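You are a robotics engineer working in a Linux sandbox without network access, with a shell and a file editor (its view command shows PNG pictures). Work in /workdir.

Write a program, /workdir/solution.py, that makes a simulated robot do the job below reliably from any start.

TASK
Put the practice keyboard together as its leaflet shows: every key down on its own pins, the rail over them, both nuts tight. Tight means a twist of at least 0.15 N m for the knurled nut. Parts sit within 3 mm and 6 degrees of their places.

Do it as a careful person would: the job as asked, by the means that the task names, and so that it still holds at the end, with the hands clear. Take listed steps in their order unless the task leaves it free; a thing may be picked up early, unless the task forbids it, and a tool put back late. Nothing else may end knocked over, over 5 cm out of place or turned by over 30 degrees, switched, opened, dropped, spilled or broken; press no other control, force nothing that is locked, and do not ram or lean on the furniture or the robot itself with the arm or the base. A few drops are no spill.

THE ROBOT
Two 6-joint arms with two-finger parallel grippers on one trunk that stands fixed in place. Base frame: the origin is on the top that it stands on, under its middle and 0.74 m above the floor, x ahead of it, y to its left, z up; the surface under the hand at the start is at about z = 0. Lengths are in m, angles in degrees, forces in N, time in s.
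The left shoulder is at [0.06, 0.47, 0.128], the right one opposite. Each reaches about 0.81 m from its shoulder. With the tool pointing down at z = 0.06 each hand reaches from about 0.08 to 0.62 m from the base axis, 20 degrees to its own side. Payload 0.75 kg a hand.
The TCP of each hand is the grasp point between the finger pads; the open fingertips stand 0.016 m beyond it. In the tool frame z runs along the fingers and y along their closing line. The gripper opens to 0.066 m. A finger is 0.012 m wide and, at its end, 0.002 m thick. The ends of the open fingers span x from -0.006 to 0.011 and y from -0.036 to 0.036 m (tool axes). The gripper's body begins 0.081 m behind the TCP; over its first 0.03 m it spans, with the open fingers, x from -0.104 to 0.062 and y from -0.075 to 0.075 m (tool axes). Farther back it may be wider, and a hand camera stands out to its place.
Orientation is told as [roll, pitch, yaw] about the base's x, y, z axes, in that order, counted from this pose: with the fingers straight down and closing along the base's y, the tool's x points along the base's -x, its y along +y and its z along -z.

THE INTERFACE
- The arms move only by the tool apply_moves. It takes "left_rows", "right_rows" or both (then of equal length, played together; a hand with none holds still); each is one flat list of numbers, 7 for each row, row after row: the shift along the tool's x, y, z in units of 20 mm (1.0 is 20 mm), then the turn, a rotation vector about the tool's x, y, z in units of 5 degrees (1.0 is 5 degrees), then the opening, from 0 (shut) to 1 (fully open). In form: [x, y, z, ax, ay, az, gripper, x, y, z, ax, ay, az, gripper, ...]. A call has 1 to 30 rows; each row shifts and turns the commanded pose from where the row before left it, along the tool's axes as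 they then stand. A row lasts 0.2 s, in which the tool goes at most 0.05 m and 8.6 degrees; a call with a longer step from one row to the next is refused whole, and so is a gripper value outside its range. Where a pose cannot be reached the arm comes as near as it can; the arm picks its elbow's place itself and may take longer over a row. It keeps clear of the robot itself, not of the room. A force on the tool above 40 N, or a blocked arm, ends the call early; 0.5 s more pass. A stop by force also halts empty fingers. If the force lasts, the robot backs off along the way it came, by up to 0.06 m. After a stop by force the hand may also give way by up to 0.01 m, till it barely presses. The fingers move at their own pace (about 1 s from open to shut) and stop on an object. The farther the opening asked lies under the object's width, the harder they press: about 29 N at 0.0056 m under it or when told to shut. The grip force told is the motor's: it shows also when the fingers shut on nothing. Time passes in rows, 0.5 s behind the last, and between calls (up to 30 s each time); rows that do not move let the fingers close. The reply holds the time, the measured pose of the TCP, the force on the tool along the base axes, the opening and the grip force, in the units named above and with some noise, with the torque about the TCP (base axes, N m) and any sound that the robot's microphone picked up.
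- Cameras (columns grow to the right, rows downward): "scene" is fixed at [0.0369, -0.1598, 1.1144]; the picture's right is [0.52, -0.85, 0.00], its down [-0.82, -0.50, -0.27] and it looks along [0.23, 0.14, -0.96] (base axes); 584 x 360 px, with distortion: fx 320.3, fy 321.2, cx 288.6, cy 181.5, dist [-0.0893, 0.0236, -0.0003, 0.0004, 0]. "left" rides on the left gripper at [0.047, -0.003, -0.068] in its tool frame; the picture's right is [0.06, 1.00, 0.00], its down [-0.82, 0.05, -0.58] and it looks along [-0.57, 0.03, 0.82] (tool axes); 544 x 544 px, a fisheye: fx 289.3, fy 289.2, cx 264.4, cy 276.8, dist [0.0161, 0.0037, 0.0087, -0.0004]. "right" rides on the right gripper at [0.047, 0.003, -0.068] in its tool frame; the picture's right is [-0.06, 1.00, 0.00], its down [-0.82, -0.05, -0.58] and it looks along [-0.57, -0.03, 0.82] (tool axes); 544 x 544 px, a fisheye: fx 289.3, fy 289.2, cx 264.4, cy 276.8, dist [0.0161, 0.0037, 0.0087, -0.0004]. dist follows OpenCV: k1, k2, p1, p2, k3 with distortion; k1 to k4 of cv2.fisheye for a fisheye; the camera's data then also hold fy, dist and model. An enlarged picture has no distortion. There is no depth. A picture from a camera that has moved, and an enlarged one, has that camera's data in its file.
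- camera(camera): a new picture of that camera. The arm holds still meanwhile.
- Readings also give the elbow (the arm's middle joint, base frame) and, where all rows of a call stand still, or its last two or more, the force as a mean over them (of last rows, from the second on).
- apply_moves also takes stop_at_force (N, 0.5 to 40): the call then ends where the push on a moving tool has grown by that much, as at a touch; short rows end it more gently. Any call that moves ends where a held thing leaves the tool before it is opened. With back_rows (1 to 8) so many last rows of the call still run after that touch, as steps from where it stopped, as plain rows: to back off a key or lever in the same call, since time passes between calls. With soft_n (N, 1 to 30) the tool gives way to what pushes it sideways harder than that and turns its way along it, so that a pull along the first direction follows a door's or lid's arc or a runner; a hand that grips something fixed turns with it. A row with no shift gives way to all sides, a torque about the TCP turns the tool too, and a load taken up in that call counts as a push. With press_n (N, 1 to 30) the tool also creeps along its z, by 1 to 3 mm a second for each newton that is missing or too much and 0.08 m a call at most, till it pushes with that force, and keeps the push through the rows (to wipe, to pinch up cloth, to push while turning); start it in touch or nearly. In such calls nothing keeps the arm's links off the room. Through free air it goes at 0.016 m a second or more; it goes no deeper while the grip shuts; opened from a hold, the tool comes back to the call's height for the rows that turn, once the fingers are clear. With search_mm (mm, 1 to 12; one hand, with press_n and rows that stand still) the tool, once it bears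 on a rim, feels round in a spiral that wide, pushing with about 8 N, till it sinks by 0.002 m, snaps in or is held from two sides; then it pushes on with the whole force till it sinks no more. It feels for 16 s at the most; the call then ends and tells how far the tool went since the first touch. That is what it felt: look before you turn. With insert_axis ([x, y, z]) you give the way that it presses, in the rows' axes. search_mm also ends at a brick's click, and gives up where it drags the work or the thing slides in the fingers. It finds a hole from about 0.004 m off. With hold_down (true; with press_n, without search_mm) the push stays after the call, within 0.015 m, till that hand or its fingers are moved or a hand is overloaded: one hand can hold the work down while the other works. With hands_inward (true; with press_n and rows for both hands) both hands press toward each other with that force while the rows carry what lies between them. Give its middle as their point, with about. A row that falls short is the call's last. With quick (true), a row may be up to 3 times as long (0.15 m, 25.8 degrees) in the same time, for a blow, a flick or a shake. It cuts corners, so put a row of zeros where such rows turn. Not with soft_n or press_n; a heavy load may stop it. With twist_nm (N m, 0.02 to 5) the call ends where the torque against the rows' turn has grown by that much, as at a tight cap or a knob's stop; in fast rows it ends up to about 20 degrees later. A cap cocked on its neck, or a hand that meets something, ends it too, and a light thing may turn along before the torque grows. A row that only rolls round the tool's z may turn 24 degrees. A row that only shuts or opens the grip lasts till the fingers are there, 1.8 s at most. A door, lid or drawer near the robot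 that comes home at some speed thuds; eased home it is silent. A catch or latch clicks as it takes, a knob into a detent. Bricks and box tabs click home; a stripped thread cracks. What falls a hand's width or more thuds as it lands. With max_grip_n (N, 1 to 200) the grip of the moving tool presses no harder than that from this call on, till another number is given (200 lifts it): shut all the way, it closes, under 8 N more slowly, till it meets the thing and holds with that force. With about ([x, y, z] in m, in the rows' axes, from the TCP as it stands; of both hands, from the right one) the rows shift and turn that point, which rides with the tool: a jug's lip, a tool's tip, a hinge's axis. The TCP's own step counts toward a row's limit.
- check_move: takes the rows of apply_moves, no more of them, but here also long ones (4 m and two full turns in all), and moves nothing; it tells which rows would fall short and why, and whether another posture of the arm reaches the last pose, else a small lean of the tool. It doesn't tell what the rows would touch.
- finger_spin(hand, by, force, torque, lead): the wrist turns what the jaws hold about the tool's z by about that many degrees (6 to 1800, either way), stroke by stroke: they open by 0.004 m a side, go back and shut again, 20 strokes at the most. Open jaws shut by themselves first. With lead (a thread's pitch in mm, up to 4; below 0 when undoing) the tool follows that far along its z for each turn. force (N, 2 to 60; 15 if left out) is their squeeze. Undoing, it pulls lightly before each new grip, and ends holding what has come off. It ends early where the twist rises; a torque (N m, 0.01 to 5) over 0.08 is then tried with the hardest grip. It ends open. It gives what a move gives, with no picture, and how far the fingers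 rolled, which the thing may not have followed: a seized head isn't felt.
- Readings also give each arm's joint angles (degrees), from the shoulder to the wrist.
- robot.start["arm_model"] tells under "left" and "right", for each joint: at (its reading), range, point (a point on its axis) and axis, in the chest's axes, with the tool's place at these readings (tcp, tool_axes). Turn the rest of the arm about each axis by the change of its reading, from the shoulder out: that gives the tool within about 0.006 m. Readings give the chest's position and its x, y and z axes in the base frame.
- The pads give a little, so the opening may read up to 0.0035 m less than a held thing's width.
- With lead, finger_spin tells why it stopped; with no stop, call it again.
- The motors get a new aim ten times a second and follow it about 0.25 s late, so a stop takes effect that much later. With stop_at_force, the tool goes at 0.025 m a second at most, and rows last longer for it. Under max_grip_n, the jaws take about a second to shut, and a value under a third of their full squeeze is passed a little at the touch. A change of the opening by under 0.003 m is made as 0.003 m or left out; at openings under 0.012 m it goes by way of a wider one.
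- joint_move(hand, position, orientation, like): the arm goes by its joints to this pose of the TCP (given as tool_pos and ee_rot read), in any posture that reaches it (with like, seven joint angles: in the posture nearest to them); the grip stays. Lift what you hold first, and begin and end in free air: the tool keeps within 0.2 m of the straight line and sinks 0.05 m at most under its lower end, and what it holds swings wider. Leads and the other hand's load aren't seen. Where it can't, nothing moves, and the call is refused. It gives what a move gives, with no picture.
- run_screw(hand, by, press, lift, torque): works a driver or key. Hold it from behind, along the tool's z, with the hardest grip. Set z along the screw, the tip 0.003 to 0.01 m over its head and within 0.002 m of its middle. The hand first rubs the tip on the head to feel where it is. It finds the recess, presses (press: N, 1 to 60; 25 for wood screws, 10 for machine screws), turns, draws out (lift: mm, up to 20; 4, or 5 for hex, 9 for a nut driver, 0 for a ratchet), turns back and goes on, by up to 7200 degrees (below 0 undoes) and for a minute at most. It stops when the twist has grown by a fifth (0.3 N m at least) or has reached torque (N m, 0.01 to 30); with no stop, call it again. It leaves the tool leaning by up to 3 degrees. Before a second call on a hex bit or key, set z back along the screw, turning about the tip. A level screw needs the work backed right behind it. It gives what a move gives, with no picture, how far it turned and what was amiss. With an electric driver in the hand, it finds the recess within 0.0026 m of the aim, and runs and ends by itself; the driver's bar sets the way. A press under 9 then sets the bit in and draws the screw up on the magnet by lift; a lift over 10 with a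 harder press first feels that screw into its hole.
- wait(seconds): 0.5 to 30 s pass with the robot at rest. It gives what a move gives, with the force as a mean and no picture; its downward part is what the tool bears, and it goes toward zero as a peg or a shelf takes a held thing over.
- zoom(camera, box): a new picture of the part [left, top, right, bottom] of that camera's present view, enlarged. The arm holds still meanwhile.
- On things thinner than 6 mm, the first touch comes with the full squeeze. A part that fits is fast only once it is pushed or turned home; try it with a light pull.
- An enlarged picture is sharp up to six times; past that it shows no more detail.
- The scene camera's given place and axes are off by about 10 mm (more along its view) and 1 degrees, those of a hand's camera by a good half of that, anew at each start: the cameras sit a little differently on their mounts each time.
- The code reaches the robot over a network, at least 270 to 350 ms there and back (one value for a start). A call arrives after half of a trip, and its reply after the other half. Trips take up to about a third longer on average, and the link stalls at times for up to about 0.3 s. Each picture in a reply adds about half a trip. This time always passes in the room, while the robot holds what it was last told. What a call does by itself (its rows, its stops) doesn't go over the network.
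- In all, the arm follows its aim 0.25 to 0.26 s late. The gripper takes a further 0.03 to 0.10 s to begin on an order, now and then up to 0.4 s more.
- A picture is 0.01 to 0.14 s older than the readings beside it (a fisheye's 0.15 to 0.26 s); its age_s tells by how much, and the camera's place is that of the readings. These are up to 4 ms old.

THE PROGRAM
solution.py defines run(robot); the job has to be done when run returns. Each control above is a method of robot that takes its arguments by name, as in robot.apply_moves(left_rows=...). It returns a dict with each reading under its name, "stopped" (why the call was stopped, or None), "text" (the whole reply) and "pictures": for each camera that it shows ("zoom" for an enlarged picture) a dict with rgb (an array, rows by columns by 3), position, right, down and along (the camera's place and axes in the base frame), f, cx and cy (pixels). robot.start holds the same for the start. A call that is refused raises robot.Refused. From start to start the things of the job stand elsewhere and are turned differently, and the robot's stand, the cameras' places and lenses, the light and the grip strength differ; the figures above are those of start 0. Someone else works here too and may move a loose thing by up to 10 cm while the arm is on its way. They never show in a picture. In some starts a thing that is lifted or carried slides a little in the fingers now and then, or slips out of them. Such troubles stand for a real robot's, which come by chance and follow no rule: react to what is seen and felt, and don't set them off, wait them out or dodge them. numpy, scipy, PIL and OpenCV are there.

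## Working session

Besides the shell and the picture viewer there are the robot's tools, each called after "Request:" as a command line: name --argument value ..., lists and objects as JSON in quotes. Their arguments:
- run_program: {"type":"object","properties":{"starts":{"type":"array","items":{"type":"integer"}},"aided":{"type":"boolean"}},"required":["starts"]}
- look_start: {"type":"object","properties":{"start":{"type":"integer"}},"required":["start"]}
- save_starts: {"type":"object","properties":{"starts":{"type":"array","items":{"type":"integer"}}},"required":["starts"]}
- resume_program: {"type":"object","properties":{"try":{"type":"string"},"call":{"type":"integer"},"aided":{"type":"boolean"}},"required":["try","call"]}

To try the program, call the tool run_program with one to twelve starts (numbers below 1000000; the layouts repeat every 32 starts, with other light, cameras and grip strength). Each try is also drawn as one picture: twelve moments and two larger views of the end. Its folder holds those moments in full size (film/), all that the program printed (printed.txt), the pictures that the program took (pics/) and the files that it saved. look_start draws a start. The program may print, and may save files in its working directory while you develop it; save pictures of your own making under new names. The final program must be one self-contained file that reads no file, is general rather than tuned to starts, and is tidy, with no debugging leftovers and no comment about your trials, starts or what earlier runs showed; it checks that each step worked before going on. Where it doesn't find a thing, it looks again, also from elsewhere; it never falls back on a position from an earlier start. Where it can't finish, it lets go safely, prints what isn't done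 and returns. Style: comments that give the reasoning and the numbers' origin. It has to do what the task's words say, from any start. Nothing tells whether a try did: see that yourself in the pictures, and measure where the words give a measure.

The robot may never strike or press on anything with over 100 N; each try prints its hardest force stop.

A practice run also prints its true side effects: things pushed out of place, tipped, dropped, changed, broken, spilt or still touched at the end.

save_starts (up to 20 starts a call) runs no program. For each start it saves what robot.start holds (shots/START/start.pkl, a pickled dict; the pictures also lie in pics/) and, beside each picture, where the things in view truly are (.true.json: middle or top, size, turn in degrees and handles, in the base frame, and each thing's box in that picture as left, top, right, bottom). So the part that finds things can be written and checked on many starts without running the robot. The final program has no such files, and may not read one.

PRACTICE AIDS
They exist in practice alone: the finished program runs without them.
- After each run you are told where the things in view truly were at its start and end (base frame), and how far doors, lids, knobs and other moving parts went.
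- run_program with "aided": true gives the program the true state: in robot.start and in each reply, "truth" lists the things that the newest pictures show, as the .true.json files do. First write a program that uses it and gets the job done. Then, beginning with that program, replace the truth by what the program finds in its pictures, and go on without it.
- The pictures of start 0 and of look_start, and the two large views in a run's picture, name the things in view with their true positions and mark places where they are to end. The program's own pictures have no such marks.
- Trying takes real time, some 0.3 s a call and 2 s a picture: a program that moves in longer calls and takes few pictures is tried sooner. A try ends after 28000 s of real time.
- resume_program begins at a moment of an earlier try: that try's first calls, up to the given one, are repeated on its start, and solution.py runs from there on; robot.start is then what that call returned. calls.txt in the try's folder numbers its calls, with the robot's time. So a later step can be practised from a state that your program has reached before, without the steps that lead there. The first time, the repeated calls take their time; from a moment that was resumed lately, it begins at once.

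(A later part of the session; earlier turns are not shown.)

```bash
cd /workdir; wc -l src/*; cat src/1_* src/3_*
```

```text
  113 src/1_geometry.py
  299 src/2_vision.py
  153 src/3_arm.py
  211 src/4_map.py
   29 src/5_cal.py
   95 src/6_room.py
  227 src/7_plan.py
  704 src/8_job.py
 1831 total
"""Puts the practice keyboard together: 13 keys, the rail, two nuts.

Lengths are in mm and angles in degrees throughout; a pose is a 4x4 matrix.
"""
from contextlib import suppress
from functools import lru_cache
from itertools import product

import cv2
import numpy as np
from scipy.optimize import least_squares
from scipy.spatial import ConvexHull
from scipy.spatial.transform import Rotation

RAD = np.pi / 180


# ---------------------------------------------------------------- poses

def shift(x=0., y=0., z=0.):
    T = np.eye(4)
    T[:3, 3] = x, y, z
    return T


def turn(axis, deg):
    i, j = {'x': (1, 2), 'y': (2, 0), 'z': (0, 1)}[axis]
    T = np.eye(4)
    T[i, i] = T[j, j] = np.cos(deg * RAD)
    T[j, i] = np.sin(deg * RAD)
    T[i, j] = -T[j, i]
    return T


def inv(T):
    U = np.eye(4)
    U[:3, :3] = T[:3, :3].T
    U[:3, 3] = -T[:3, :3].T @ T[:3, 3]
    return U


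def nudge(v):
    """The pose with shift v[:3] and rotation vector v[3:]."""
    T = shift(*v[:3])
    T[:3, :3] = cv2.Rodrigues(np.asarray(v[3:], float) * RAD)[0]
    return T


def gap(A, B):
    """Shift and rotation vector that lead from pose A to pose B, in A's axes."""
    T = inv(A) @ B
    return np.r_[T[:3, 3], Rotation.from_matrix(T[:3, :3]).as_rotvec() / RAD]


def moved(T, points):
    return np.asarray(points, float) @ T[:3, :3].T + T[:3, 3]


def unit(vectors):
    return vectors / np.linalg.norm(vectors, axis=-1, keepdims=True)


def yaw_of(T):
    return np.arctan2(T[1, 0], T[0, 0]) / RAD


def roll_of(T):
    """Which way up a part lies: 0 is upright, 90 and 270 are its sides."""
    return round(np.arctan2(-T[2, 0], T[2, 2]) / RAD / 90) % 4 * 90


def flat(x, y, yaw, z=0.):
    return shift(x, y, z) @ turn('z', yaw)


def levelled(T):
    return flat(*T[:2, 3], yaw_of(T))


def tool_pose(place, yaw=0., pitch=0., roll=0.):
    """Tool pose as the robot tells it: all angles zero is fingers straight down."""
    return flat(*place[:2], yaw, place[2]) @ turn('y', pitch) @ turn('x', roll) @ turn('y', 180)


# ---------------------------------------------------------------- kinematics
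# Link sizes and joint ranges are those of robot.start["arm_model"]. The joints are
# waist, shoulder, elbow, forearm roll, wrist pitch and wrist roll.

SIGN = {'left': 1, 'right': -1}
SHOULDER = {side: np.array([60, 470 * s, 128.1]) for side, s in SIGN.items()}
ELBOW_AHEAD, UPPER_ARM, FOREARM, HAND = 59.55, 300., 300., 199.7


def forward(side, q):
    return (shift(*SHOULDER[side]) @ turn('z', q[0]) @ turn('y', q[1]) @ shift(ELBOW_AHEAD, 0, UPPER_ARM)
            @ turn('y', q[2] - 90) @ shift(FOREARM) @ turn('x', q[3]) @ turn('y', q[4]) @ shift(HAND)
            @ turn('x', q[5]) @ turn('y', 90))


def inverse(side, T):
    """Joint angles with elbow up and wrist bent down. Beyond its length the arm comes out straight."""
    wrist = T[:3, 3] - HAND * T[:3, 2] - SHOULDER[side]
    upper = np.hypot(ELBOW_AHEAD, UPPER_ARM)
    far = np.clip(np.linalg.norm(wrist), 10, upper + FOREARM - 1e-6)
    lean = np.arctan2(ELBOW_AHEAD, UPPER_ARM) / RAD
    waist = np.arctan2(wrist[1], wrist[0]) / RAD
    shoulder = (np.arctan2(np.hypot(*wrist[:2]), wrist[2])
                - np.arccos((upper**2 + far**2 - FOREARM**2) / (2 * upper * far))) / RAD - lean
    elbow = 180 - np.arccos((upper**2 + FOREARM**2 - far**2) / (2 * upper * FOREARM)) / RAD + lean
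    M = inv(turn('z', waist) @ turn('y', shoulder + elbow - 90)) @ T @ turn('y', -90)
    return np.array([waist, shoulder, elbow, np.arctan2(M[1, 0], -M[2, 0]) / RAD,
                     np.arccos(np.clip(M[0, 0], -1, 1)) / RAD, np.arctan2(M[0, 1], M[0, 2]) / RAD])


# ---------------------------------------------------------------- one arm

# The cameras' places on the grippers as the robot gives them.
MOUNT = {'left': nudge([47, -2.74, -68.1, -28.09, -26.46, 83.63]),
         'right': nudge([47, 2.74, -68.1, -26.88, -28.54, 90.21])}
WIDE = 66.
TIP = 16.       # the fingertips stand this far beyond the TCP
SIDEWAYS = np.array([True, False, False, True, False, True])    # joints that rest while the tool goes straight down
STICK = np.array([0.08, 0.1, 0.1, 0.2, 0.1, 0.25])              # a joint doesn't follow smaller changes
CLOSE = np.array([0.07, 0.3, 0.45, 0.15, 0.4, 0.22])            # sideways, each of these is worth half a millimetre
EASE = (0.5, 0.2, 0.05, 0.)
LAG_LIMITS = [-0.8, -2.5, -1.2, -1.2, -1.4, -1.], [0.8, 1.2, 2., 1.2, 1., 1.]


class Trouble(Exception):
    """A step didn't work, so things have to be looked at anew."""


class Arm:
    """Moves one arm and takes its pictures, with the errors of its joints and camera taken out."""

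    def __init__(self, robot, side):
        self.robot, self.side = robot, side
        self.errors = np.zeros(15)      # six joint offsets, the camera's mount, the arm's base
        self.opening = WIDE
        # How far each joint trails its command when it moves down (first row) or up.
        self.lag = np.array([[-0.1, -1.0, -0.1, -0.2, -0.4, -0.25], [0.1, 0.2, 0.5, 0.2, 0.1, 0.25]])
        self.note(robot.start)
        self.command, self.adrift = self.q, False
        # The place given with a picture differs from the readings by a fixed shift.
        self.picture_shift = (1000 * np.array(robot.start['pictures'][side]['position'])
                              - (forward(side, self.q) @ MOUNT[side])[:3, 3])

    def note(self, reply):
        self.reply = reply
        roll, pitch, yaw = reply[self.side + '_ee_rot']
        self.q = inverse(self.side, tool_pose(1000 * np.array(reply[self.side + '_tool_pos']), yaw, pitch, roll))
        self.width = 1000 * reply[self.side + '_opening']

    def true_tool(self, q, errors):
        return shift(*errors[12:]) @ forward(self.side, q + errors[:6])

    def true_camera(self, q, errors):
        return self.true_tool(q, errors) @ MOUNT[self.side] @ nudge(errors[6:12])

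    @property
    def tool(self):
        return self.true_tool(self.q, self.errors)

    def joints_for(self, T):
        return inverse(self.side, shift(*-self.errors[12:]) @ T) - self.errors[:6]

    def rows(self, start, end):
        """(row, joint angles after it) for the way between two commands, halved until each step is allowed."""
        step = gap(forward(self.side, start), forward(self.side, end)).round(7)
        # A row may go 50 mm and 8.6 degrees, or roll by 24, and is given in units of 20 mm and 5 degrees.
        most = 22 if abs(step[:5]).max() < 1e-6 else 8
        if np.linalg.norm(step[:3]) < 45 and np.linalg.norm(step[3:]) < most:
            return [([*(step[:3] / 20).tolist(), *(step[3:] / 5).tolist(), self.opening / WIDE], end)]
        return self.rows(start, (start + end) / 2) + self.rows((start + end) / 2, end)

    def play(self, commands, **options):
        """Runs through a list of commanded joint angles."""
        steps = [step for start, end in zip([self.command, *commands], commands) for step in self.rows(start, end)]
        for first in range(0, len(steps), 30):
            rows, ends = zip(*steps[first:first + 30])
            self.note(self.robot.apply_moves(**{self.side + '_rows': sum(rows, [])}, **options))
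            self.command = ends[-1]
            # Soft joints trail by 20 mm and 4 degrees at most. Beyond that, the arm has been kept from going there.
            off = gap(forward(self.side, self.command), forward(self.side, self.q))
            if self.reply['stopped'] or np.linalg.norm(off[:3]) > 35 or np.linalg.norm(off[3:]) > 8:
                self.command, self.adrift = self.q, True
                raise Trouble(self.reply['stopped'] or 'the arm did not follow')

    def follow(self, path, free=True, **options):
        """Goes through a list of joint angles, each joint's command leading by its lag."""
        commands, rest, lead = [], self.q, self.command - self.q
        way, run = np.zeros(6), np.zeros(6)
        for q in path:
            step = q - rest
            moving = (abs(step) > STICK) | (step * way > 0)
            run = np.where(moving, step + run * (step * way > 0), run)
            way, rest = np.sign(run), np.where(moving, q, rest)
            lead = np.where(moving, self.lag[(way > 0).astype(int), np.arange(6)], lead)
            commands.append(rest + lead)
        self.play(commands, **options)
        # What a joint is still short of after a real move, it gets as more lead the next time it goes that way.
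        real = (abs(run) > 0.4) & free
        self.lag[(way > 0).astype(int)[real], real] += 0.4 * np.clip(rest - self.q, -1, 1)[real]
        self.lag = np.clip(self.lag, *LAG_LIMITS)

    def trace(self, poses, **options):
        """Moves as from the first pose through the others, but from where it stands, so that idle joints rest."""
        goals = np.array([self.joints_for(T) for T in poses])
        self.follow(self.q + goals - goals[0], False, **options)

    def line(self, q, T, pace=30.):
        """Joint angles along a straight way from q to T. The tool turns as the joints do, so within their range."""
        start, goal = self.true_tool(q, self.errors), self.joints_for(T)
        count = int(max(np.linalg.norm(T[:3, 3] - start[:3, 3]) / pace, abs(goal - q).max() / 5)) + 1
        path = []
        for share in np.arange(1, count + 1) / count:
            U = self.true_tool(q + share * (goal - q), self.errors)
            U[:3, 3] = start[:3, 3] + share * (T[:3, 3] - start[:3, 3])
            between = self.joints_for(U)
            path.append(between if between[2] > 25 else q + share * (goal - q))
        return path

    def go(self, T, pace=30., first=(), free=True):
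        """A straight move, after the joint angles in first. It ends gently, so the joints stop where they should."""
        path = [self.q, *first]
        *path, goal = path + self.line(path[-1], T, pace)
        self.follow(path[1:] + [goal + s * (path[-1] - goal) for s in EASE], free)

    def settle(self, T, slack=1.):
        """Comes down to T afresh until all joints are close to it; small corrections would only stick and slip."""
        goal = self.joints_for(T)
        back = self.joints_for(shift(z=8) @ T) - goal + SIDEWAYS * 0.7
        for attempt in range(10):
            off = abs(self.q - goal) > slack * CLOSE
            # The longer it takes, the more it will do that the joints' errors just cancel at the fingertips.
            miss = moved(self.tool, [0, 0, TIP]) - moved(T, [0, 0, TIP])
            if not off.any() or np.hypot(*miss[:2]) < 0.2 * slack * attempt and abs(miss[2]) < 2.5:
                break
            self.follow([np.where(off | ~SIDEWAYS, goal + s * back, self.q) for s in (1, 1, *EASE)])

    def anchor(self):
        """Makes the commanded pose known again after the robot has changed it by itself."""
        T = forward(self.side, self.q)
        angles = Rotation.from_matrix((T @ turn('y', 180))[:3, :3]).as_euler('xyz', degrees=True)
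        self.command, self.adrift = self.q, False
        self.note(self.robot.joint_move(hand=self.side, position=(T[:3, 3] / 1000).tolist(),
                                        orientation=angles.tolist(), like=list(self.reply[self.side + '_joint angles'])))

    def grip(self, opening):
        self.opening = opening
        self.play([self.command])

    def lift(self, height, pace=15.):
        self.go(shift(z=height) @ self.tool, pace)
        if self.adrift:
            self.anchor()

    def view(self, picture):
        """The joints creep after a move, so their angles are taken from the picture's own place."""
        given = shift(*(1000 * np.array(picture['position']) - self.picture_shift))
        given[:3, :3] = Rotation.from_matrix(np.c_[picture['right'], picture['down'], picture['along']]).as_matrix()
        return View(picture, self, inverse(self.side, given @ inv(MOUNT[self.side])))

    def look(self):
        return self.view(self.robot.camera(camera=self.side)['pictures'][self.side])
```

```bash
cd /workdir; cat src/8_*
```

```text
# ---------------------------------------------------------------- looking

# The survey's lanes, as distances from the middle. The second set lies between the first.
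LANES = (560, 330, 100), (660, 445, 215, 40)
SEATED = 1.5, 1, 1.8, 1.5, 0.7, 1       # for fit: how far a part that was put on the bed may be from its seat


class Lookout(Table):
    """Moves the hands about and keeps what is known of the table up to date."""

    def travel(self, arm, T, load=np.zeros((0, 3))):
        """Up, across and down to T. Where the straight way passes a leaflet or the mast, it bends round them."""
        def inward(U):
            return shift(np.clip(U[0, 3], 240, 300) - U[0, 3]) @ U

        def room(path):
            return min(clearance(moved(arm.true_tool(q, arm.errors), outline), self.feet) for q in path)

        if arm.adrift:
            arm.lift(max(10, CARRY - arm.tool[2, 3]))
        outline = np.r_[hand_points(arm.opening), load]
        start, end = raised(arm.tool), raised(T)
        ways = []
        for stops in ([], [inward(end)], [inward(start)], [inward(start), inward(end)]):
            path = [arm.q]
            for U in [start, *stops, end]:
                if reachable(arm, U):
                    path += arm.line(path[-1], U)
            ways.append((min(room(path), 30) - 2 * len(stops), path[1:]))
        arm.go(T, 20, max(ways, key=lambda way: way[0])[1])

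    def park(self, arm):
        """Ahead of its own shoulder a hand is out of the other's way."""
        T = tool_pose((280, 470 * SIGN[arm.side], 200))
        if np.linalg.norm(T[:3, 3] - arm.tool[:3, 3]) > 30:
            self.travel(arm, T)

    def survey(self, lanes):
        """Pictures of the whole table. The scene camera is too coarse for the parts, and the arms are in its way."""
        views = []
        for arm in self.arms:
            self.park(self.other(arm))
            arm.opening = WIDE
            for i, y in enumerate(lanes):
                for x, pitch in ((200, 30), (290, 10), (390, -15))[::(-1)**i]:
                    T = tool_pose((x, SIGN[arm.side] * y, 230), 0, pitch)
                    if reachable(arm, T) and clearance(moved(T, hand_points(WIDE)), self.feet) > 20:
                        self.travel(arm, T)
                        views.append(arm.look())
        return views

    def prepare(self):
        """Finds the bed, calibrates both arms on it, and finds the parts."""
        for lanes in LANES:
            views = self.survey(lanes)
            self.feet = card_feet(mosaic(views, 0))
            found = matches(mosaic(views, 15), BED)
            if found and found[0][0] > 0.5:
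                break
        else:
            raise Trouble('the key bed is not to be seen')
        self.bed, close_ups, sightings = found[0][1], [], []
        for arm in self.arms[::-1]:
            self.park(self.other(arm))
            for T in bed_viewpoints(arm, self.bed, self.feet, 9):
                self.travel(arm, T)
                close_ups.append(view := arm.look())
                # Until a few sightings have told an arm's errors, the bed may show centimetres from where it should.
                rough = sum(seen[0].arm is arm for seen in sightings) < 3 and matches(mosaic([view], 15), BED)
                guess = rough[0][1] if rough and rough[0][0] > 0.6 else self.bed
                T, quality, information, _ = fit([view], BED, guess, (20, 20, 20, 5, 5, 5), (), (20, 10, 5, 2.5, 1.2))
                if quality > 0.35:
                    sightings.append((view, inv(view.pose) @ T, information))
                    self.bed = calibrate(sightings, self.bed)
        # With the errors known, each picture is fitted again from a close guess.
        for _ in range(2):
            fits = [(view, *fit([view.renewed()], BED, self.bed, (4, 4, 4, 1, 1, 1), (), (4, 2, 1.2))) for view in close_ups]
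            sightings = [(view, inv(view.pose) @ T, H) for view, T, quality, H, _ in fits if quality > 0.35]
            if any(sum(seen[0].arm is arm for seen in sightings) < 4 for arm in self.arms):
                raise Trouble('too few good pictures of the bed to calibrate the arms')
            self.bed = calibrate(sightings, self.bed)
        print('cal', len(sightings), np.std([gap(self.bed, v.renewed().pose @ seen) for v, seen, H in sightings], 0), self.bed[:2, 3], yaw_of(self.bed))  # DBG
        views = [view.renewed() for view in views]
        self.search(views)
        image = mosaic(views, 0)
        erase(image, self.scene())      # a key before a pale background would pass for a leaflet's foot
        self.feet = card_feet(image)

    def missing(self, kinds=SHAPES):
        return [part for part in self.parts if part.kind in kinds and part.pose is None]

    def claim(self, kind, T, fresh=False):
        """Gives a missing part of this kind that pose, unless something known is there. True if it did."""
        for part in self.missing([kind]):
            if min(shape.distance(moved(inv(U) @ T, part.shape.middle)) for shape, U in self.scene()) > 3:
                part.pose, part.fresh = T, fresh
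                part.pose = part.at_rest()
                print('  found', kind, T[:3, 3], round(yaw_of(T)), roll_of(T), 'tilt %.0f' % np.degrees(np.arccos(T[2, 2].clip(-1, 1))), err(part))  # DBG
                return True
        return False

    def search(self, views):
        """Looks for the missing parts among what stands upright on the table."""
        image = mosaic(views, 14)
        for family in (NOTES, ['sharp'], ['rail'], ['nut']):
            kinds = [part.kind for part in self.missing(family)]
            if not kinds:
                continue
            scene, found = self.scene(), []
            erase(image, scene)
            shape = SHAPES[kinds[0]] if len(set(kinds)) == 1 else ANY_WHITE
            guesses = matches(image, shape, len(kinds) + 4, 360 if family == ['nut'] else 4)
            if family[0] in KEYS:   # a key's two ends look much alike in a mosaic
                guesses += [(match, end_for_end(shape, T)) for match, T in guesses]
            for match, T in guesses:
                near = best_views(views, shape, T, 2)
                T, quality, *_ = fit(near, shape, T, (6, 8, 1.5, 0.5, 0.5, 3), scene, (10, 5, 2.5, 1.2))
                for kind in set(kinds) if quality > 0.2 else ():
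                    U, quality, *_ = fit(near[:1], SHAPES[kind], T, (3, 3, 1.5, 0.5, 0.5, 1.5), scene, (6, 2.5, 1.2))
                    # Another kit with look-alikes lies at the table's end, so what is nearer the bed is likelier.
                    score = quality + match - np.linalg.norm((U - self.bed)[:2, 3]) / 1000
                    if quality > (0.8 if kind == 'nut' else 0.4):
                        found.append((-score - (dot_likeness(near, kind, U) if kind in NOTES else 0), kind, U))
            for _, kind, T in ranked(found):
                self.claim(kind, levelled(T))

    def candidates(self, views, kind, place, reach):
        """(cost, kind, pose) for the ways in which a part that has fallen or been moved may lie near a place."""
        def allowed(points):
            return (np.linalg.norm((points - place)[:, :2], axis=1) < reach) & (clearances(points, self.feet) > 5)

        shape, scene, guesses = SHAPES[kind], self.scene(), []
        for axis in axes(views, scene, shape, allowed, 3 + reach // 100 * (kind == 'nut')):
            turns = product((0, 180), range(0, 360, 30))
            if kind == 'nut':
                axis, turns = shift(*axis[:3, 3]), [(0, 0), (0, 180), *product(range(0, 360, 30), [90])]
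            for yaw, roll in turns:
                # The axis runs through the stick, or through the bright top of a nut.
                T = axis @ turn('z', yaw) @ shift(z=-6 * (kind == 'nut')) @ turn('y', roll) @ shift(0, -shape.middle[1], -8)
                guesses.append((T, False))
                if roll % 90 == 0 and axis[2, 3] < 24:
                    guesses.append((levelled(T @ turn('y', -roll)) @ shape.lie(roll), True))
        for T, lying in guesses:
            near = best_views(views, shape, T, 3)
            spread = (6, 8, 2, 0.5, 0.5, 3) if lying else (6, 8, 6, 3, 10, 3)
            T, quality, _, count = fit(near, shape, T, spread, scene, (10, 5, 2.5, 1.2))
            dot = dot_likeness(near, kind, T) if kind in NOTES else 0.7
            # The more edge points a pose accounts for the better; a quarter of them are found by chance.
            worth = (quality - 0.25) * count
            if quality > 0.45 and worth > 100:
                yield -worth * (1 + 0.15 * lying) * (0.5 + dot), kind, T

    def hunt(self, views, place, reach):
        """Looks for the missing parts however they lie. The surest is taken first, as it may hide the others."""
        while any(self.claim(kind, T, True) for _, kind, T in ranked(
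                found for kind in {part.kind for part in self.missing()} for found in self.candidates(views, kind, place, reach))):
            pass

    def review(self, place, attempt, earlier=()):
        """Looks at a place from three sides. Parts that aren't where they were are hunted for. Returns the views."""
        arm = min(self.arms, key=lambda arm: np.linalg.norm(place - SHOULDER[arm.side]))
        self.park(self.other(arm))
        arm.opening = WIDE
        poses = viewpoints(arm, place * [1, 1, 0], self.feet, (-220, -180, 200), (120, 180, 300), attempt)
        views, doubtful = [], []
        for _ in range(3 if poses else 0):
            self.travel(arm, max(poses, key=lambda T: min((np.linalg.norm((T - view.tool)[:3, 3]) for view in views),
                                                          default=-np.linalg.norm(T[:2, 3] - place[:2]))))
            views.append(arm.look())
        if views and np.linalg.norm((self.bed[:3, 3] - place)[:2]) < 200:
            self.sight_bed(best_views(views, BED, self.bed, 1)[0])
        for part in self.loose() if views else ():
            if np.linalg.norm((part.spine() - place)[:, :2], axis=1).min() < 150:
                T, quality, *_ = fit(best_views(views, part.shape, part.pose, 2), part.shape, part.pose,
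                                     (3, 3, 2, 1, 1, 1.5), self.scene(part), (6, 2.5, 1.2))
                print('  review', part.kind, '%.2f' % quality, gap(part.pose, T))  # DBG
                part.pose = T if quality > 0.55 else None
                if 0.35 < quality <= 0.55:
                    doubtful.append((part.kind, T))
        for seat in (self.bed @ shift(x, PIN_Y, KEY_SEAT) for x in SHARP_X):
            if self.missing(['sharp']) and all(part.seat is not None for part in self.parts[:8]) and slot_filled(views, seat):
                T, quality, *_ = fit(views, SHAPES['sharp'], seat, SEATED, self.scene(), (4, 2, 1.2))
                print('  in slot', '%.2f' % quality, gap(seat, T))  # DBG
                if quality > 0.25:
                    self.claim('sharp', T)
        self.hunt([*earlier, *views], place, 250)
        for kind, T in doubtful:
            self.claim(kind, T)
        return views

    def sight(self, view, part, across, along, least):
        """Corrects a part's pose, given how far it may be off. Returns the share of its edges that show."""
        guess = part.at_rest()
        tilt = (3, 1.5, 4) if guess is part.pose else (1, 0.4, 0.4)
        T, quality, *_ = fit([view], part.shape, guess, (across, along, *tilt, across / 2),
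                             self.scene(part), np.geomspace(1.5 * across, 1.2, 4))
        print('  sight', view.n, '%.2f' % quality, gap(part.pose, T), '%.2f' % dot_likeness([view], part.kind, T) if part.kind in NOTES else '')  # DBG
        view.log['fits'].append((part.kind, T))  # DBG
        if quality < least or part.kind in NOTES and dot_likeness([view], part.kind, T) < 0.1:
            part.pose = None
            raise Trouble('it is not where it was')
        part.pose = T
        return quality

    def sight_bed(self, view, guess=None):
        """The pose of the bed, with all that is in place on it, as this picture shows it.

        Close to the hand that is truer than any pose kept from elsewhere, as the arm's errors are in both alike.
        """
        shape = Group([(BED, np.eye(4))] + [(part.shape, part.seat) for part in self.parts if part.seat is not None])
        others = [(part.shape, part.pose) for part in self.loose()]

        def attempt(guess, spread, reaches=(4, 2, 1.2)):
            return fit([view], shape, guess, [spread, spread, *min(spread, 2.5) * np.array([0.6, 0.12, 0.12]), spread / 4],
                       others, reaches)[:2]

        fits = [attempt(self.bed, 2.5) if guess is None else attempt(guess, 0.8)]
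        # The bed is loose. Where it fits poorly, it may have slid, or have been moved.
        if fits[0][1] < 0.45:
            fits.append(attempt(self.bed, 12, (16, 8, 4, 2, 1.2)))
        if max(quality for _, quality in fits) < 0.3:
            fits += [attempt(T, 12, (16, 8, 4, 2, 1.2)) for _, T in matches(mosaic([view], 25), shape)]
        T, quality = max(fits, key=lambda found: found[1] + 0.05 * (found is fits[0]))
        print('  bed', view.n, ['%.2f' % q for _, q in fits], gap(self.bed, T))  # DBG
        view.log['fits'].append(('bed', T))  # DBG
        if quality < 0.22:
            raise Trouble('the bed is not to be made out')
        self.bed = levelled(T)
        for part in self.parts:
            if part.seat is not None:
                part.pose = self.bed @ part.seat
        return T


# ---------------------------------------------------------------- handling

class Hold:
    """A hand and the part that it deals with. pose is the part's in the tool's frame, while the fingers have it."""

    def __init__(self, table, arm, part, grasp):
        self.table, self.arm, self.part, self.grasp = table, arm, part, grasp
        self.pose = self.bed = self.aim = None

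    def close(self):
        """Grips the part where the hand stands, and checks the width between the pads."""
        arm, part, grasp = self.arm, self.part, self.grasp
        x, y, z = (inv(arm.tool) @ part.pose @ grasp.pose)[:3, 3]
        print('  down %.1f %.1f %.1f' % (x, y, z))  # DBG
        if max(abs(x), abs(y), abs(z)) > 4.5:
            raise Trouble('the hand did not get to it')
        arm.grip(0)
        print('  width %.1f' % arm.width, grasp.width)  # DBG
        # The pads give, so the opening reads up to 3.5 mm less than the width.
        if not -3.6 < arm.width - grasp.width < 1.8:
            part.pose = None
            raise Trouble(f'the fingers closed to {arm.width:.0f} mm')
        self.pose = shift(x, 0, z) @ inv(grasp.lifted.pose)

    def pick(self):
        table, arm, part, grasp = self.table, self.arm, self.part, self.grasp
        table.park(table.other(arm))
        arm.opening = WIDE

        def approach(height):
            """The hand comes down within the slit between its fingers."""
            T = part.pose @ grasp.pose
            return shift(*height * ([0, 0, 1] - T[2, 1] * T[:3, 1])) @ T
< truncated lines 270-417 >
...d moves it in widening circles until it is so deep."""
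        arm, centre, level, circles = self.arm, np.zeros(2), entry, 0
        while circles < most and (place := self.place())[2] > deep:
            if place[2] < level - 2.5:
                centre, level, circles = place[:2], place[2], 0
                arm.go(self.above(max(level - 7, 0), *centre), 3, free=False)
            else:
                # Holes are 0.8 mm wider than the studs all round, so that much between circles can't miss them.
                angles = 2 * np.pi * (circles + np.arange(1, 13) / 12)
                points = centre + (1.2 + 0.8 * angles / (2 * np.pi))[:, None] * np.c_[np.cos(angles), np.sin(angles)]
                height = max(min(place[2], entry) - 5, 0)
                arm.follow([arm.joints_for(self.above(height, *point)) for point in points], free=False)
                circles += 1
            print('   rub', circles, self.place(), self.arm.reply[self.arm.side + '_force'])  # DBG

    def peck(self, entry, spacing):
        """Dabs a nut on the stud at points along a spiral. True once it has sunk in.

        Its hole takes the stud only within 0.5 mm, which is finer than the arm can aim, and rubbing would drag the bed.
        The shoulder, being about level with the stud, does the up and down alone, so the other joints don't slip.
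        """
        arm, shoulder = self.arm, np.eye(6)[1]
        rise = shoulder / (arm.true_tool(arm.q + shoulder, arm.errors) - arm.tool)[2, 3]
        for n in range(16):
            # Steps of the golden angle spread the points evenly.
            aim, (*place, height) = spacing * np.sqrt(n) * np.array([np.cos(2.4 * n), np.sin(2.4 * n)]), self.place()
            touch = arm.q + arm.joints_for(self.above(entry, *aim)) - arm.joints_for(self.above(entry, *place))
            # Asked to go 6 mm deeper than it can, the arm presses with some 12 N.
            arm.follow([touch + (entry - height + h) * rise for h in (4, 4, 1, -2, -4, -6)], free=False)
            print('   peck', n, aim, self.place(), arm.reply[arm.side + '_force'][2])  # DBG
            if self.place()[2] < entry - 2.5:
                arm.follow([arm.q + (entry - self.place()[2] + h) * rise for h in (-7, -9, -11)], free=False)
                print('  pushed', n, self.place(), round(yaw_of(inv(self.bed) @ arm.tool)), arm.side)  # DBG
                if self.place()[2] < entry - 4.5:
                    return True
        return False

    def prod(self, seat, beyond):
        """A key on its balance pin may ride on its front pin. Shut fingertips push its front a little beyond its place."""
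        arm, kind, seat = self.arm, self.part.kind, self.table.bed @ seat
        x, y, top, half = (0, -48, EBONY, 5) if kind == 'sharp' else (HEAD_X[kind] - PIN_X[kind], -90, IVORY, 11.2)
        side = np.sign(moved(inv(seat) @ self.part.pose, [0, y, 0])[0])

        def beside(room, height=0):
            # Where they meet the key's edge, the shut fingers are 9 mm thick.
            tips = np.array([x + side * (half + 4.5 + room), y, top - 1 + height])
            return seat @ shift(*tips - moved(self.grasp.pose, [0, 0, TIP])) @ self.grasp.pose

        arm.opening = 0
        arm.go(beside(7, 25))
        arm.settle(beside(7, 20), 2)
        arm.go(beside(7), 7)
        arm.go(beside(-beyond), 1.5, free=False)
        print('  PROD', side, (inv(seat) @ arm.tool - inv(seat) @ beside(0))[:3, 3], arm.reply[arm.side + '_force'])  # DBG
        arm.go(beside(5, 25), 7)
        arm.opening = self.grasp.opening
        arm.go(seat @ shift(z=50) @ self.grasp.pose)


# ---------------------------------------------------------------- the job

# The leaflet's order, each step with the poses in the bed's frame that will do.
STEPS = ([(note, [shift(PIN_X[note], PIN_Y, KEY_SEAT)]) for note in NOTES]
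         + [('sharp', [shift(x, PIN_Y, KEY_SEAT)]) for x in SHARP_X]
         + [('rail', [flat(0, STUD_Y, yaw, POST_TOP) for yaw in (90, -90)])]
         + [('nut', [flat(x, STUD_Y, yaw, POST_TOP + 12) for yaw in range(0, 360, 30)]) for x in (-STUD_X, STUD_X)])
TIGHT = 0.28        # N m as read: the 0.15 asked for, and up to 0.13 that is only the joints' friction


class Job(Lookout):

    def __init__(self, robot):
        super().__init__([Arm(robot, side) for side in SIGN], [kind for kind, _ in STEPS])
        self.hold = None        # the move under way
        self.troubles = 0

    def install(self, kind, seats):
        """Gets a part of this kind to one of the seats, and a nut tight."""
        limit = self.troubles + 7
        for _ in range(16):
            try:
                if self.hold:
                    self.recover()
                if self.advance(kind, seats):
                    return
            except (Trouble, self.arms[0].robot.Refused) as trouble:
                print(f'{kind}: {trouble}')
                self.troubles += 1
                if self.troubles == limit:
                    break
        raise Trouble('too many tries')

    def advance(self, kind, seats):
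        """Makes the next move toward a step. True if the step is done."""
        def candidates():
            return [part for part in self.loose() if part.kind == kind]

        if not candidates():
            self.search(views := self.survey(LANES[(self.troubles + 1) % 2]))
            self.hunt(views, np.array([200, 0, 0]), 750)
        if not candidates():
            raise Trouble('it is not to be found')
        for part in candidates():
            seat = min(seats, key=lambda seat: abs(gap(self.bed @ seat, part.pose)[5]))
            if self.sits(part, self.bed @ seat):
                if kind == 'nut':
                    self.tighten(part, seat)
                part.seat, part.pose = seat, self.bed @ seat
                return True
        # What has fallen on the bed is in the way, so it comes first.
        parts = [part for part in self.loose() if self.on_bed(part)] or candidates()
        routes = ranked((*self.route(part, seats), part) for part in parts if part.kind == kind and roll_of(part.pose) == 0)
        if not routes:
            self.set_free(parts[0])
            return False
        _, arm, grasp, seat, lay_by, part = routes[0]
        print(part.kind, arm.side, gs(grasp), 'goal' if lay_by is None else (lay_by[:2, 3], round(yaw_of(lay_by))), 't', arm.reply['t'])  # DBG
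        self.hold = Hold(self, arm, part, grasp)
        self.hold.pick()
        if seat is None:
            self.hold.lay_down(lay_by)
        else:
            if kind == 'nut':
                # A nut fits any way round, so the hand comes as it should stand for its first turn.
                stud = moved(self.bed, seat[:3, 3])
                for T in self.stroke(arm, stud, grasp.pose)[:1]:
                    seat = inv(self.bed) @ shift(*stud) @ T @ inv(grasp.pose)
            self.hold.fit_on(seat)
            pushes = [0.5, 2, 3.5]
            while not self.check(arm, part, seat):
                if not (pushes and self.on_pin(part)):
                    raise Trouble('it does not sit right')
                self.hold.prod(seat, pushes.pop(0))
        self.hold = None
        return False

    def sits(self, part, pose):
        """Height tells best: what is off its pins or studs lies higher. A nut that is only started stands 8 higher."""
        off = gap(pose, part.pose)
        if part.kind == 'nut':
            return np.hypot(*off[:2]) < 4.5 and abs(off[2] - 3) < 8
        front = moved(inv(pose) @ part.pose, [0, -80, 0])[2] if part.kind in NOTES else 0
        return abs(off[:3]).max() < 4.5 and max(off[2], front) < 3 and abs(off[3:]).max() < 2.5

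    def check(self, arm, part, seat):
        """Sees where a part that was let go has come to rest on the bed. True if it sits."""
        view = arm.look()
        part.pose = self.bed @ seat @ shift(z=5 * (part.kind == 'nut'))
        bed = self.sight_bed(view)
        guess = bed @ inv(self.bed) @ part.pose
        T, quality, *_ = fit([view], part.shape, guess, SEATED, self.scene(part), (4, 2, 1.2))
        view.log['fits'].append((part.kind, T))  # DBG
        print('  SEATED', view.n, '%.2f' % quality, gap(bed @ seat, T), tr(arm, part))  # DBG
        part.pose = self.bed @ inv(bed) @ T
        if not (slot_filled([view], T) if part.kind == 'sharp' else quality > 0.35):
            raise Trouble('it does not show in its place')
        return self.sits(part, self.bed @ seat)

    def set_free(self, part):
        """Lays a part at a free place, a quarter turn nearer to upright. If it can't be taken, a neighbour goes first."""
        apart = ranked((other.shape.distance(moved(inv(other.pose), part.spine())).min(), other) for other in self.loose())
        options = ((other, self.takes(other)) for other in [part] + [other for room, other in apart if room < 35 and other is not part])
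        chosen, takes = next((option for option in options if option[1]), (None, None))
        if chosen is None:
            part.pose = None
            raise Trouble('no hand gets to it')
        meetings = ((arm, grasp, self.meeting(arm, chosen, grasp)) for _, arm, grasp in takes if grasp.lie and chosen.kind != 'nut')
        arm, grasp, meeting = next((found for found in meetings if found[2]), (*takes[0][1:], None))
        print('FREE', chosen.kind, arm.side, grasp.lie, gs(grasp), grasp.opening - grasp.width, meeting is not None)  # DBG
        self.hold = Hold(self, arm, chosen, grasp)
        self.hold.pick()
        if meeting:
            self.hold.hand_over(*meeting)
        self.hold.lay_down()
        self.hold = None
        if grasp.lie:
            # Which end and which face is which may have been mistaken while it lay tipped.
            place, chosen.pose = moved(chosen.pose, chosen.shape.middle), None
            self.review(place, self.troubles)

    def let_go(self):
        """Lays down what the hand still has, and takes the hand out of the way."""
        arm, part = self.hold.arm, self.hold.part
        arm.play([arm.command])
        if self.hold.pose is not None and arm.width > 5:
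            self.park(self.other(arm))
            self.hold.lay_down()
        else:
            if self.hold.pose is not None:
                part.pose = self.hold.pose = None
            arm.grip(min(WIDE, max(arm.opening, arm.width + 8)))
            arm.lift(max(10, CARRY - arm.tool[2, 3]))

    def recover(self):
        """Frees the hand, and looks at where the part is or was lost. If it isn't there, it may be on the bed."""
        part = self.hold.part
        self.let_go()
        place = self.hold.arm.tool[:3, 3] if part.pose is None else moved(part.pose, part.shape.middle)
        self.hold = None
        views = self.review(place, self.troubles)
        if part.pose is None:
            self.review(self.bed[:3, 3], self.troubles + 100, views)

    def tighten(self, part, seat):
        """Screws a nut down, stroke by stroke, until it stands a twist of more than is asked for."""
        def over(T, height=0):
            return shift(*moved(self.bed, seat[:3, 3] + (0, 0, height))) @ T

        # The fingertips stay 6 mm above the rail, where they have the nut both at its highest and at its lowest.
        leaning = [(pitch, tool_pose((0, 0, 6), 0, pitch) @ shift(z=-TIP)) for pitch in (0, -10, 10, -20, 20, -30, 30)]
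        _, arm, turns = max(((len(turns) / (10 + abs(pitch)), arm, turns) for arm in self.arms for pitch, pose in leaning
                             if len(turns := self.stroke(arm, over(np.eye(4))[:3, 3], pose)) > 3),
                            key=lambda way: way[0], default=(0, None, None))
        if arm is None:
            raise Trouble('no hand can turn it')
        print('tighten', arm.side, len(turns), turns[0][2, 2], 't', arm.reply['t'])  # DBG
        self.hold = Hold(self, arm, part, None)
        self.park(self.other(arm))
        arm.opening = opening = NUT_WIDTH + 2 * GAP
        self.travel(arm, over(turns[0], 25))
        resists, misses = False, 0
        # The thread has six turns; twice that, and some more grips for the tightening, must do.
        for _ in range(4400 // (7 * len(turns)) + 8):
            self.sight_bed(arm.look())
            arm.settle(over(turns[0]), 1.5)
            if (high := (arm.tool - over(turns[0]))[2, 3]) > 1.5:
                arm.trace([over(turns[0], height) for height in (high, high / 2, 0)])
            arm.grip(0)
            print('   grip %.1f' % arm.width, gap(over(turns[0]), arm.tool)[:3], tr(arm, part))  # DBG
            twist = 0
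            try:
                if arm.width < 20:
                    misses += 1
                elif resists:
                    twist = self.twist(arm)
                    resists = twist > 0.12
                else:
                    arm.trace([over(T) for T in turns], twist_nm=0.12)
            except Trouble:
                resists = True
            print('   stroke', arm.reply['t'], 'q6 %.0f' % arm.q[5], arm.reply['stopped'], arm.reply[arm.side + '_ft_torque'], gap(over(np.eye(4)), shift(*moved(arm.tool, [0, 0, TIP])))[:3], tr(arm, part))  # DBG
            arm.grip(opening)
            if twist > TIGHT:
                arm.lift(50)
                self.check(arm, part, seat)
                self.hold = None
                return
            if misses == 3:
                break
            if arm.adrift:
                arm.lift(25)
            now = np.argmin([np.linalg.norm(gap(over(T), arm.tool)[3:]) for T in turns])
            arm.trace([over(T) for T in turns[now::-3] + turns[:1]])
        raise Trouble('it does not come tight')

    def twist(self, arm):
        """Rolls the wrist on in small steps. Returns the twist that the nut stood at two of them, in N m."""
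        readings, start = [0.], arm.tool[:3, 3]
        for _ in range(12):
            arm.play([arm.command + [0, 0, 0, 0, 0, 2]])
            readings.append(-np.dot(arm.reply[arm.side + '_ft_torque'], arm.tool[:3, 2]))
            # Past 0.35 N m the pads begin to roll off the nut.
            if sorted(readings)[-2] > 0.35 or np.linalg.norm(arm.tool[:3, 3] - start) > 3:
                break
        print('   twist', np.array(readings))  # DBG
        return sorted(readings)[-2]


def run(robot):
    job, done = Job(robot), 0
    try:
        job.prepare()
        for kind, seats in STEPS:
            job.install(kind, seats)
            done += 1
        print('The keyboard is together and both nuts are tight.')
    except (Trouble, robot.Refused) as trouble:
        print(f'Stopped: {trouble}. Not done:', ', '.join(kind for kind, _ in STEPS[done:]))
    for _ in range(3):
        try:
            if job.hold:
                job.let_go()
                job.hold = None
            for arm in job.arms:
                job.park(arm)
            return
        except (Trouble, robot.Refused) as trouble:
            print(f'While taking the hands away: {trouble}')
```

```bash
cd /workdir; sed -n 266,420p src/8_job.py
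```

```text
        def approach(height):
            """The hand comes down within the slit between its fingers."""
            T = part.pose @ grasp.pose
            return shift(*height * ([0, 0, 1] - T[2, 1] * T[:3, 1])) @ T

        # Only its ends tell where the rail is along its length, and only from here do both of them show.
        both_ends = part.kind == 'rail' and reachable(arm, raised(approach(75) @ shift(40)))
        table.travel(arm, raised(approach(75) @ shift(40)) if both_ends else approach(75))
        # Two parallel edges give any key about 0.45 where another one lies, and a round knob passes for 0.8 of a nut.
        least = 0.3 if part.fresh else {'nut': 0.8, 'rail': 0.35}.get(part.kind, 0.52)
        quality = table.sight(arm.look(), part, *(4, 4) if part.fresh else (8, 8), least)
        arm.opening, part.fresh = grasp.opening, False
        arm.go(approach(24), 20)
        table.sight(arm.look(), part, 3, 0.5 if both_ends else 3, quality * (0.4 if part.kind == 'rail' else 0.65))
        arm.settle(approach(20), 1.5 if part.kind == 'nut' or grasp.opening < grasp.width + 2 * GAP else 3)
        arm.go(approach(0), 7)
        self.close()
        arm.lift(45)
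        self.look()

    def look(self):
        """Finds the part's pose in the hand, where it may have slid along the pads or pivoted between them."""
        part, view = self.part, self.arm.look()
        if self.arm.width < 5:
            raise Trouble('it slipped out')
        spread = {'nut': (1.5, 1.5, 1.5, 0.2, 0.2, 0.1), 'rail': (1, 0.3, 0.7, 3, 0.5, 0.5)}.get(part.kind, (1, 3, 2, 3, 0.5, 0.5))
        fits = []
        for pivots in ((0,), (-10, 10), (-20, 20, -32, 32)):
            fits += [fit([view], part.shape, view.tool @ shift(z=TIP / 2) @ turn('y', pivot) @ shift(z=-TIP / 2) @ self.pose,
                         spread, self.table.scene(part), (6, 2.5, 1.2)) for pivot in pivots]
            T, quality, *_ = max(fits, key=lambda found: found[1] + 0.04 if found is fits[0] else found[1] * (found[1] > 0.5))
            if quality > (0.85 if len(fits) == 1 else 0.5):
                break
        print('  held', view.n, '%.2f' % quality, len(fits), gap(view.tool @ self.pose, T))  # DBG
        view.log['fits'].append((part.kind, T))  # DBG
        part.pose = T if quality > 0.25 else view.tool @ self.pose
        self.pose = inv(view.tool) @ part.pose
        return view

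    def carry(self, pose):
        self.table.travel(self.arm, pose @ inv(self.pose), moved(self.pose, self.part.shape.points[::10]))

    def release(self, room):
        self.part.pose, self.pose = self.arm.tool @ self.pose, None
        self.arm.grip(self.grasp.width + 2 * room)
        self.arm.lift(50)

    def lay_down(self, pose=None):
        """Lays the part down, at the best free place unless one is given."""
        table, arm, part, grasp = self.table, self.arm, self.part, self.grasp.lifted
        if pose is None:
            lie = part.shape.lie(grasp.lie)
            places = ranked((cost + np.linalg.norm((T - table.bed)[:2, 3]) / 100 + table.effort(arm, part, T @ lie, grasp), T @ lie)
                            for cost, T in table.free_places(part))
            if not places:
                raise Trouble('there is no room to lay it down')
            # It has to be easy to take up again, too.
            pose = min(places[:150], key=lambda place: place[0] + min(
                table.effort(hand, part, place[1], again) for hand in table.arms for again in grasps(part.kind, grasp.lie)[:2]))[1]
        self.carry(shift(z=25) @ pose)
        self.look()
        arm.go(pose @ inv(self.pose), 7)
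        self.release(5)
        part.pose = part.at_rest()

    def hand_over(self, pose, second):
        """Has the other hand take the part in the air with a second grasp, and go on with it."""
        table, part, giver, taker = self.table, self.part, self.arm, self.table.other(self.arm)
        self.carry(pose)
        self.look()
        taker.opening = second.width + 4 * GAP
        table.travel(taker, part.pose @ second.pose @ shift(z=-70))
        for back, spread in ((30, 6), (0, 2)):
            view = taker.look()
            T, quality, *_ = fit([view], part.shape, part.pose, (spread, spread, 2, 1, 1, 1),
                                table.scene(part) + [(fingers(giver.width), giver.tool)], (8, 3, 1.2))
            print('  taker', view.n, '%.2f' % quality, gap(part.pose, T))  # DBG
            view.log['fits'].append((part.kind, T))  # DBG
            # Against the light it may hardly show. The giver's reckoning is then good to 5 mm, which will do.
            if quality > 0.4:
                part.pose = T
            taker.go(part.pose @ second.pose @ shift(z=-back), 10)
        taken = Hold(table, taker, part, second)
        try:
            taken.close()
        except Trouble:
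            taker.grip(second.width + 4 * GAP)
            taker.go(taker.tool @ shift(z=-70))
            raise
        self.arm, self.grasp, self.pose = taker, second, taken.pose
        giver.grip(giver.width + 4 * GAP)
        giver.go(giver.tool @ shift(z=-70), 15)
        table.park(giver)
        self.look()

    def above(self, height, x=0., y=0.):
        """The tool's pose that has the part so high over its aim on the bed."""
        return self.bed @ shift(x, y, height) @ self.aim @ inv(self.pose)

    def place(self):
        return (inv(self.bed) @ self.arm.tool @ self.pose)[:3, 3] - self.aim[:3, 3]

    def fit_on(self, seat):
        """Lowers the part over its pins or studs, steering by pictures that show both it and the bed."""
        table, arm, part, above = self.table, self.arm, self.part, self.above
        key, nut = part.kind in KEYS, part.kind == 'nut'
        entry = (PIN_TOP if key else STUD_TOP) - seat[2, 3]
        # Below the first height, and within that tilt, the part is surely on. It is let go at the second height.
        # The F and the high C slide down the last stretch by themselves, as the fingers don't fit beside them.
        deep, tilt, lowest = {'rail': (11, 3, 0), 'nut': (10.5, 15, 5), 'green': (15, 3, 9),
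                              'pink': (15, 3, 9)}.get(part.kind, (15, 3, 1))
        # A sharp's front pin is kept out of the way, by tipping its front up, until the balance pin is in.
        self.bed, self.aim = table.bed, seat @ turn('x', 2 * (part.kind == 'sharp'))
        # From a little in front, the part hides less of the bed.
        overview = shift(*-25 * self.bed[:3, 1]) @ raised(above(0))
        self.carry((overview if reachable(arm, overview) else raised(above(0))) @ self.pose)
        self.bed, binds = table.sight_bed(self.look()), False
        for attempt in range(6):
            if not reachable(arm, above(0)) or abs(gap(self.grasp.pose, inv(self.pose))[4]) > (5 if nut else 15):
                raise Trouble('it has turned too far in the fingers')
            if not binds:
                arm.go(above(entry + 7), 15, arm.line(arm.q, raised(above(0))) * (attempt == 0))
                self.bed = table.sight_bed(self.look(), self.bed)
                arm.settle(above(entry + 6))
                print('  settled', self.place(), tr(arm, part))  # DBG
                if not nut:
                    arm.go(above(max(lowest, entry - (12 if key else 6))), 4, free=False)
            if binds or part.kind == 'rail':
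                self.rub(entry, deep - 2, 2 if key else 7)
            if nut and self.peck(entry, 0.3 + 0.08 * attempt):
                # A first turn makes the thread take before the fingers let go.
                stud = moved(self.bed, seat[:3, 3])
                with suppress(Trouble):
                    arm.trace([shift(*stud) @ T for T in table.stroke(arm, stud, self.grasp.pose)] or [arm.tool])
            self.bed = table.sight_bed(self.look(), self.bed)
            off = gap(self.bed @ self.aim, part.pose)
            print('  off', off, arm.reply[arm.side + '_force'], tr(arm, part))  # DBG
            level = (self.bed @ self.aim)[:3, 2] @ part.pose[:3, 2] > np.cos(tilt * RAD)
            if level and off[2] < deep and np.hypot(*off[:2]) < 6:
                break
            binds = key and level and off[2] < entry - 2 and not binds
            print('  RETRY', binds)  # DBG
            if not binds:
                arm.lift(entry + 10 - self.place()[2], 5)
        else:
            raise Trouble('it does not go on')
        if not nut:
            arm.go(above(lowest, *(0, 0) if key else self.place()[:2]), 4, free=False)
        self.release(3 if key else 6)

    def rub(self, entry, deep, most):
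        """Presses the part lightly on the pins or studs and moves it in widening circles until it is so deep."""
        arm, centre, level, circles = self.arm, np.zeros(2), entry, 0
        while circles < most and (place := self.place())[2] > deep:
            if place[2] < level - 2.5:
```

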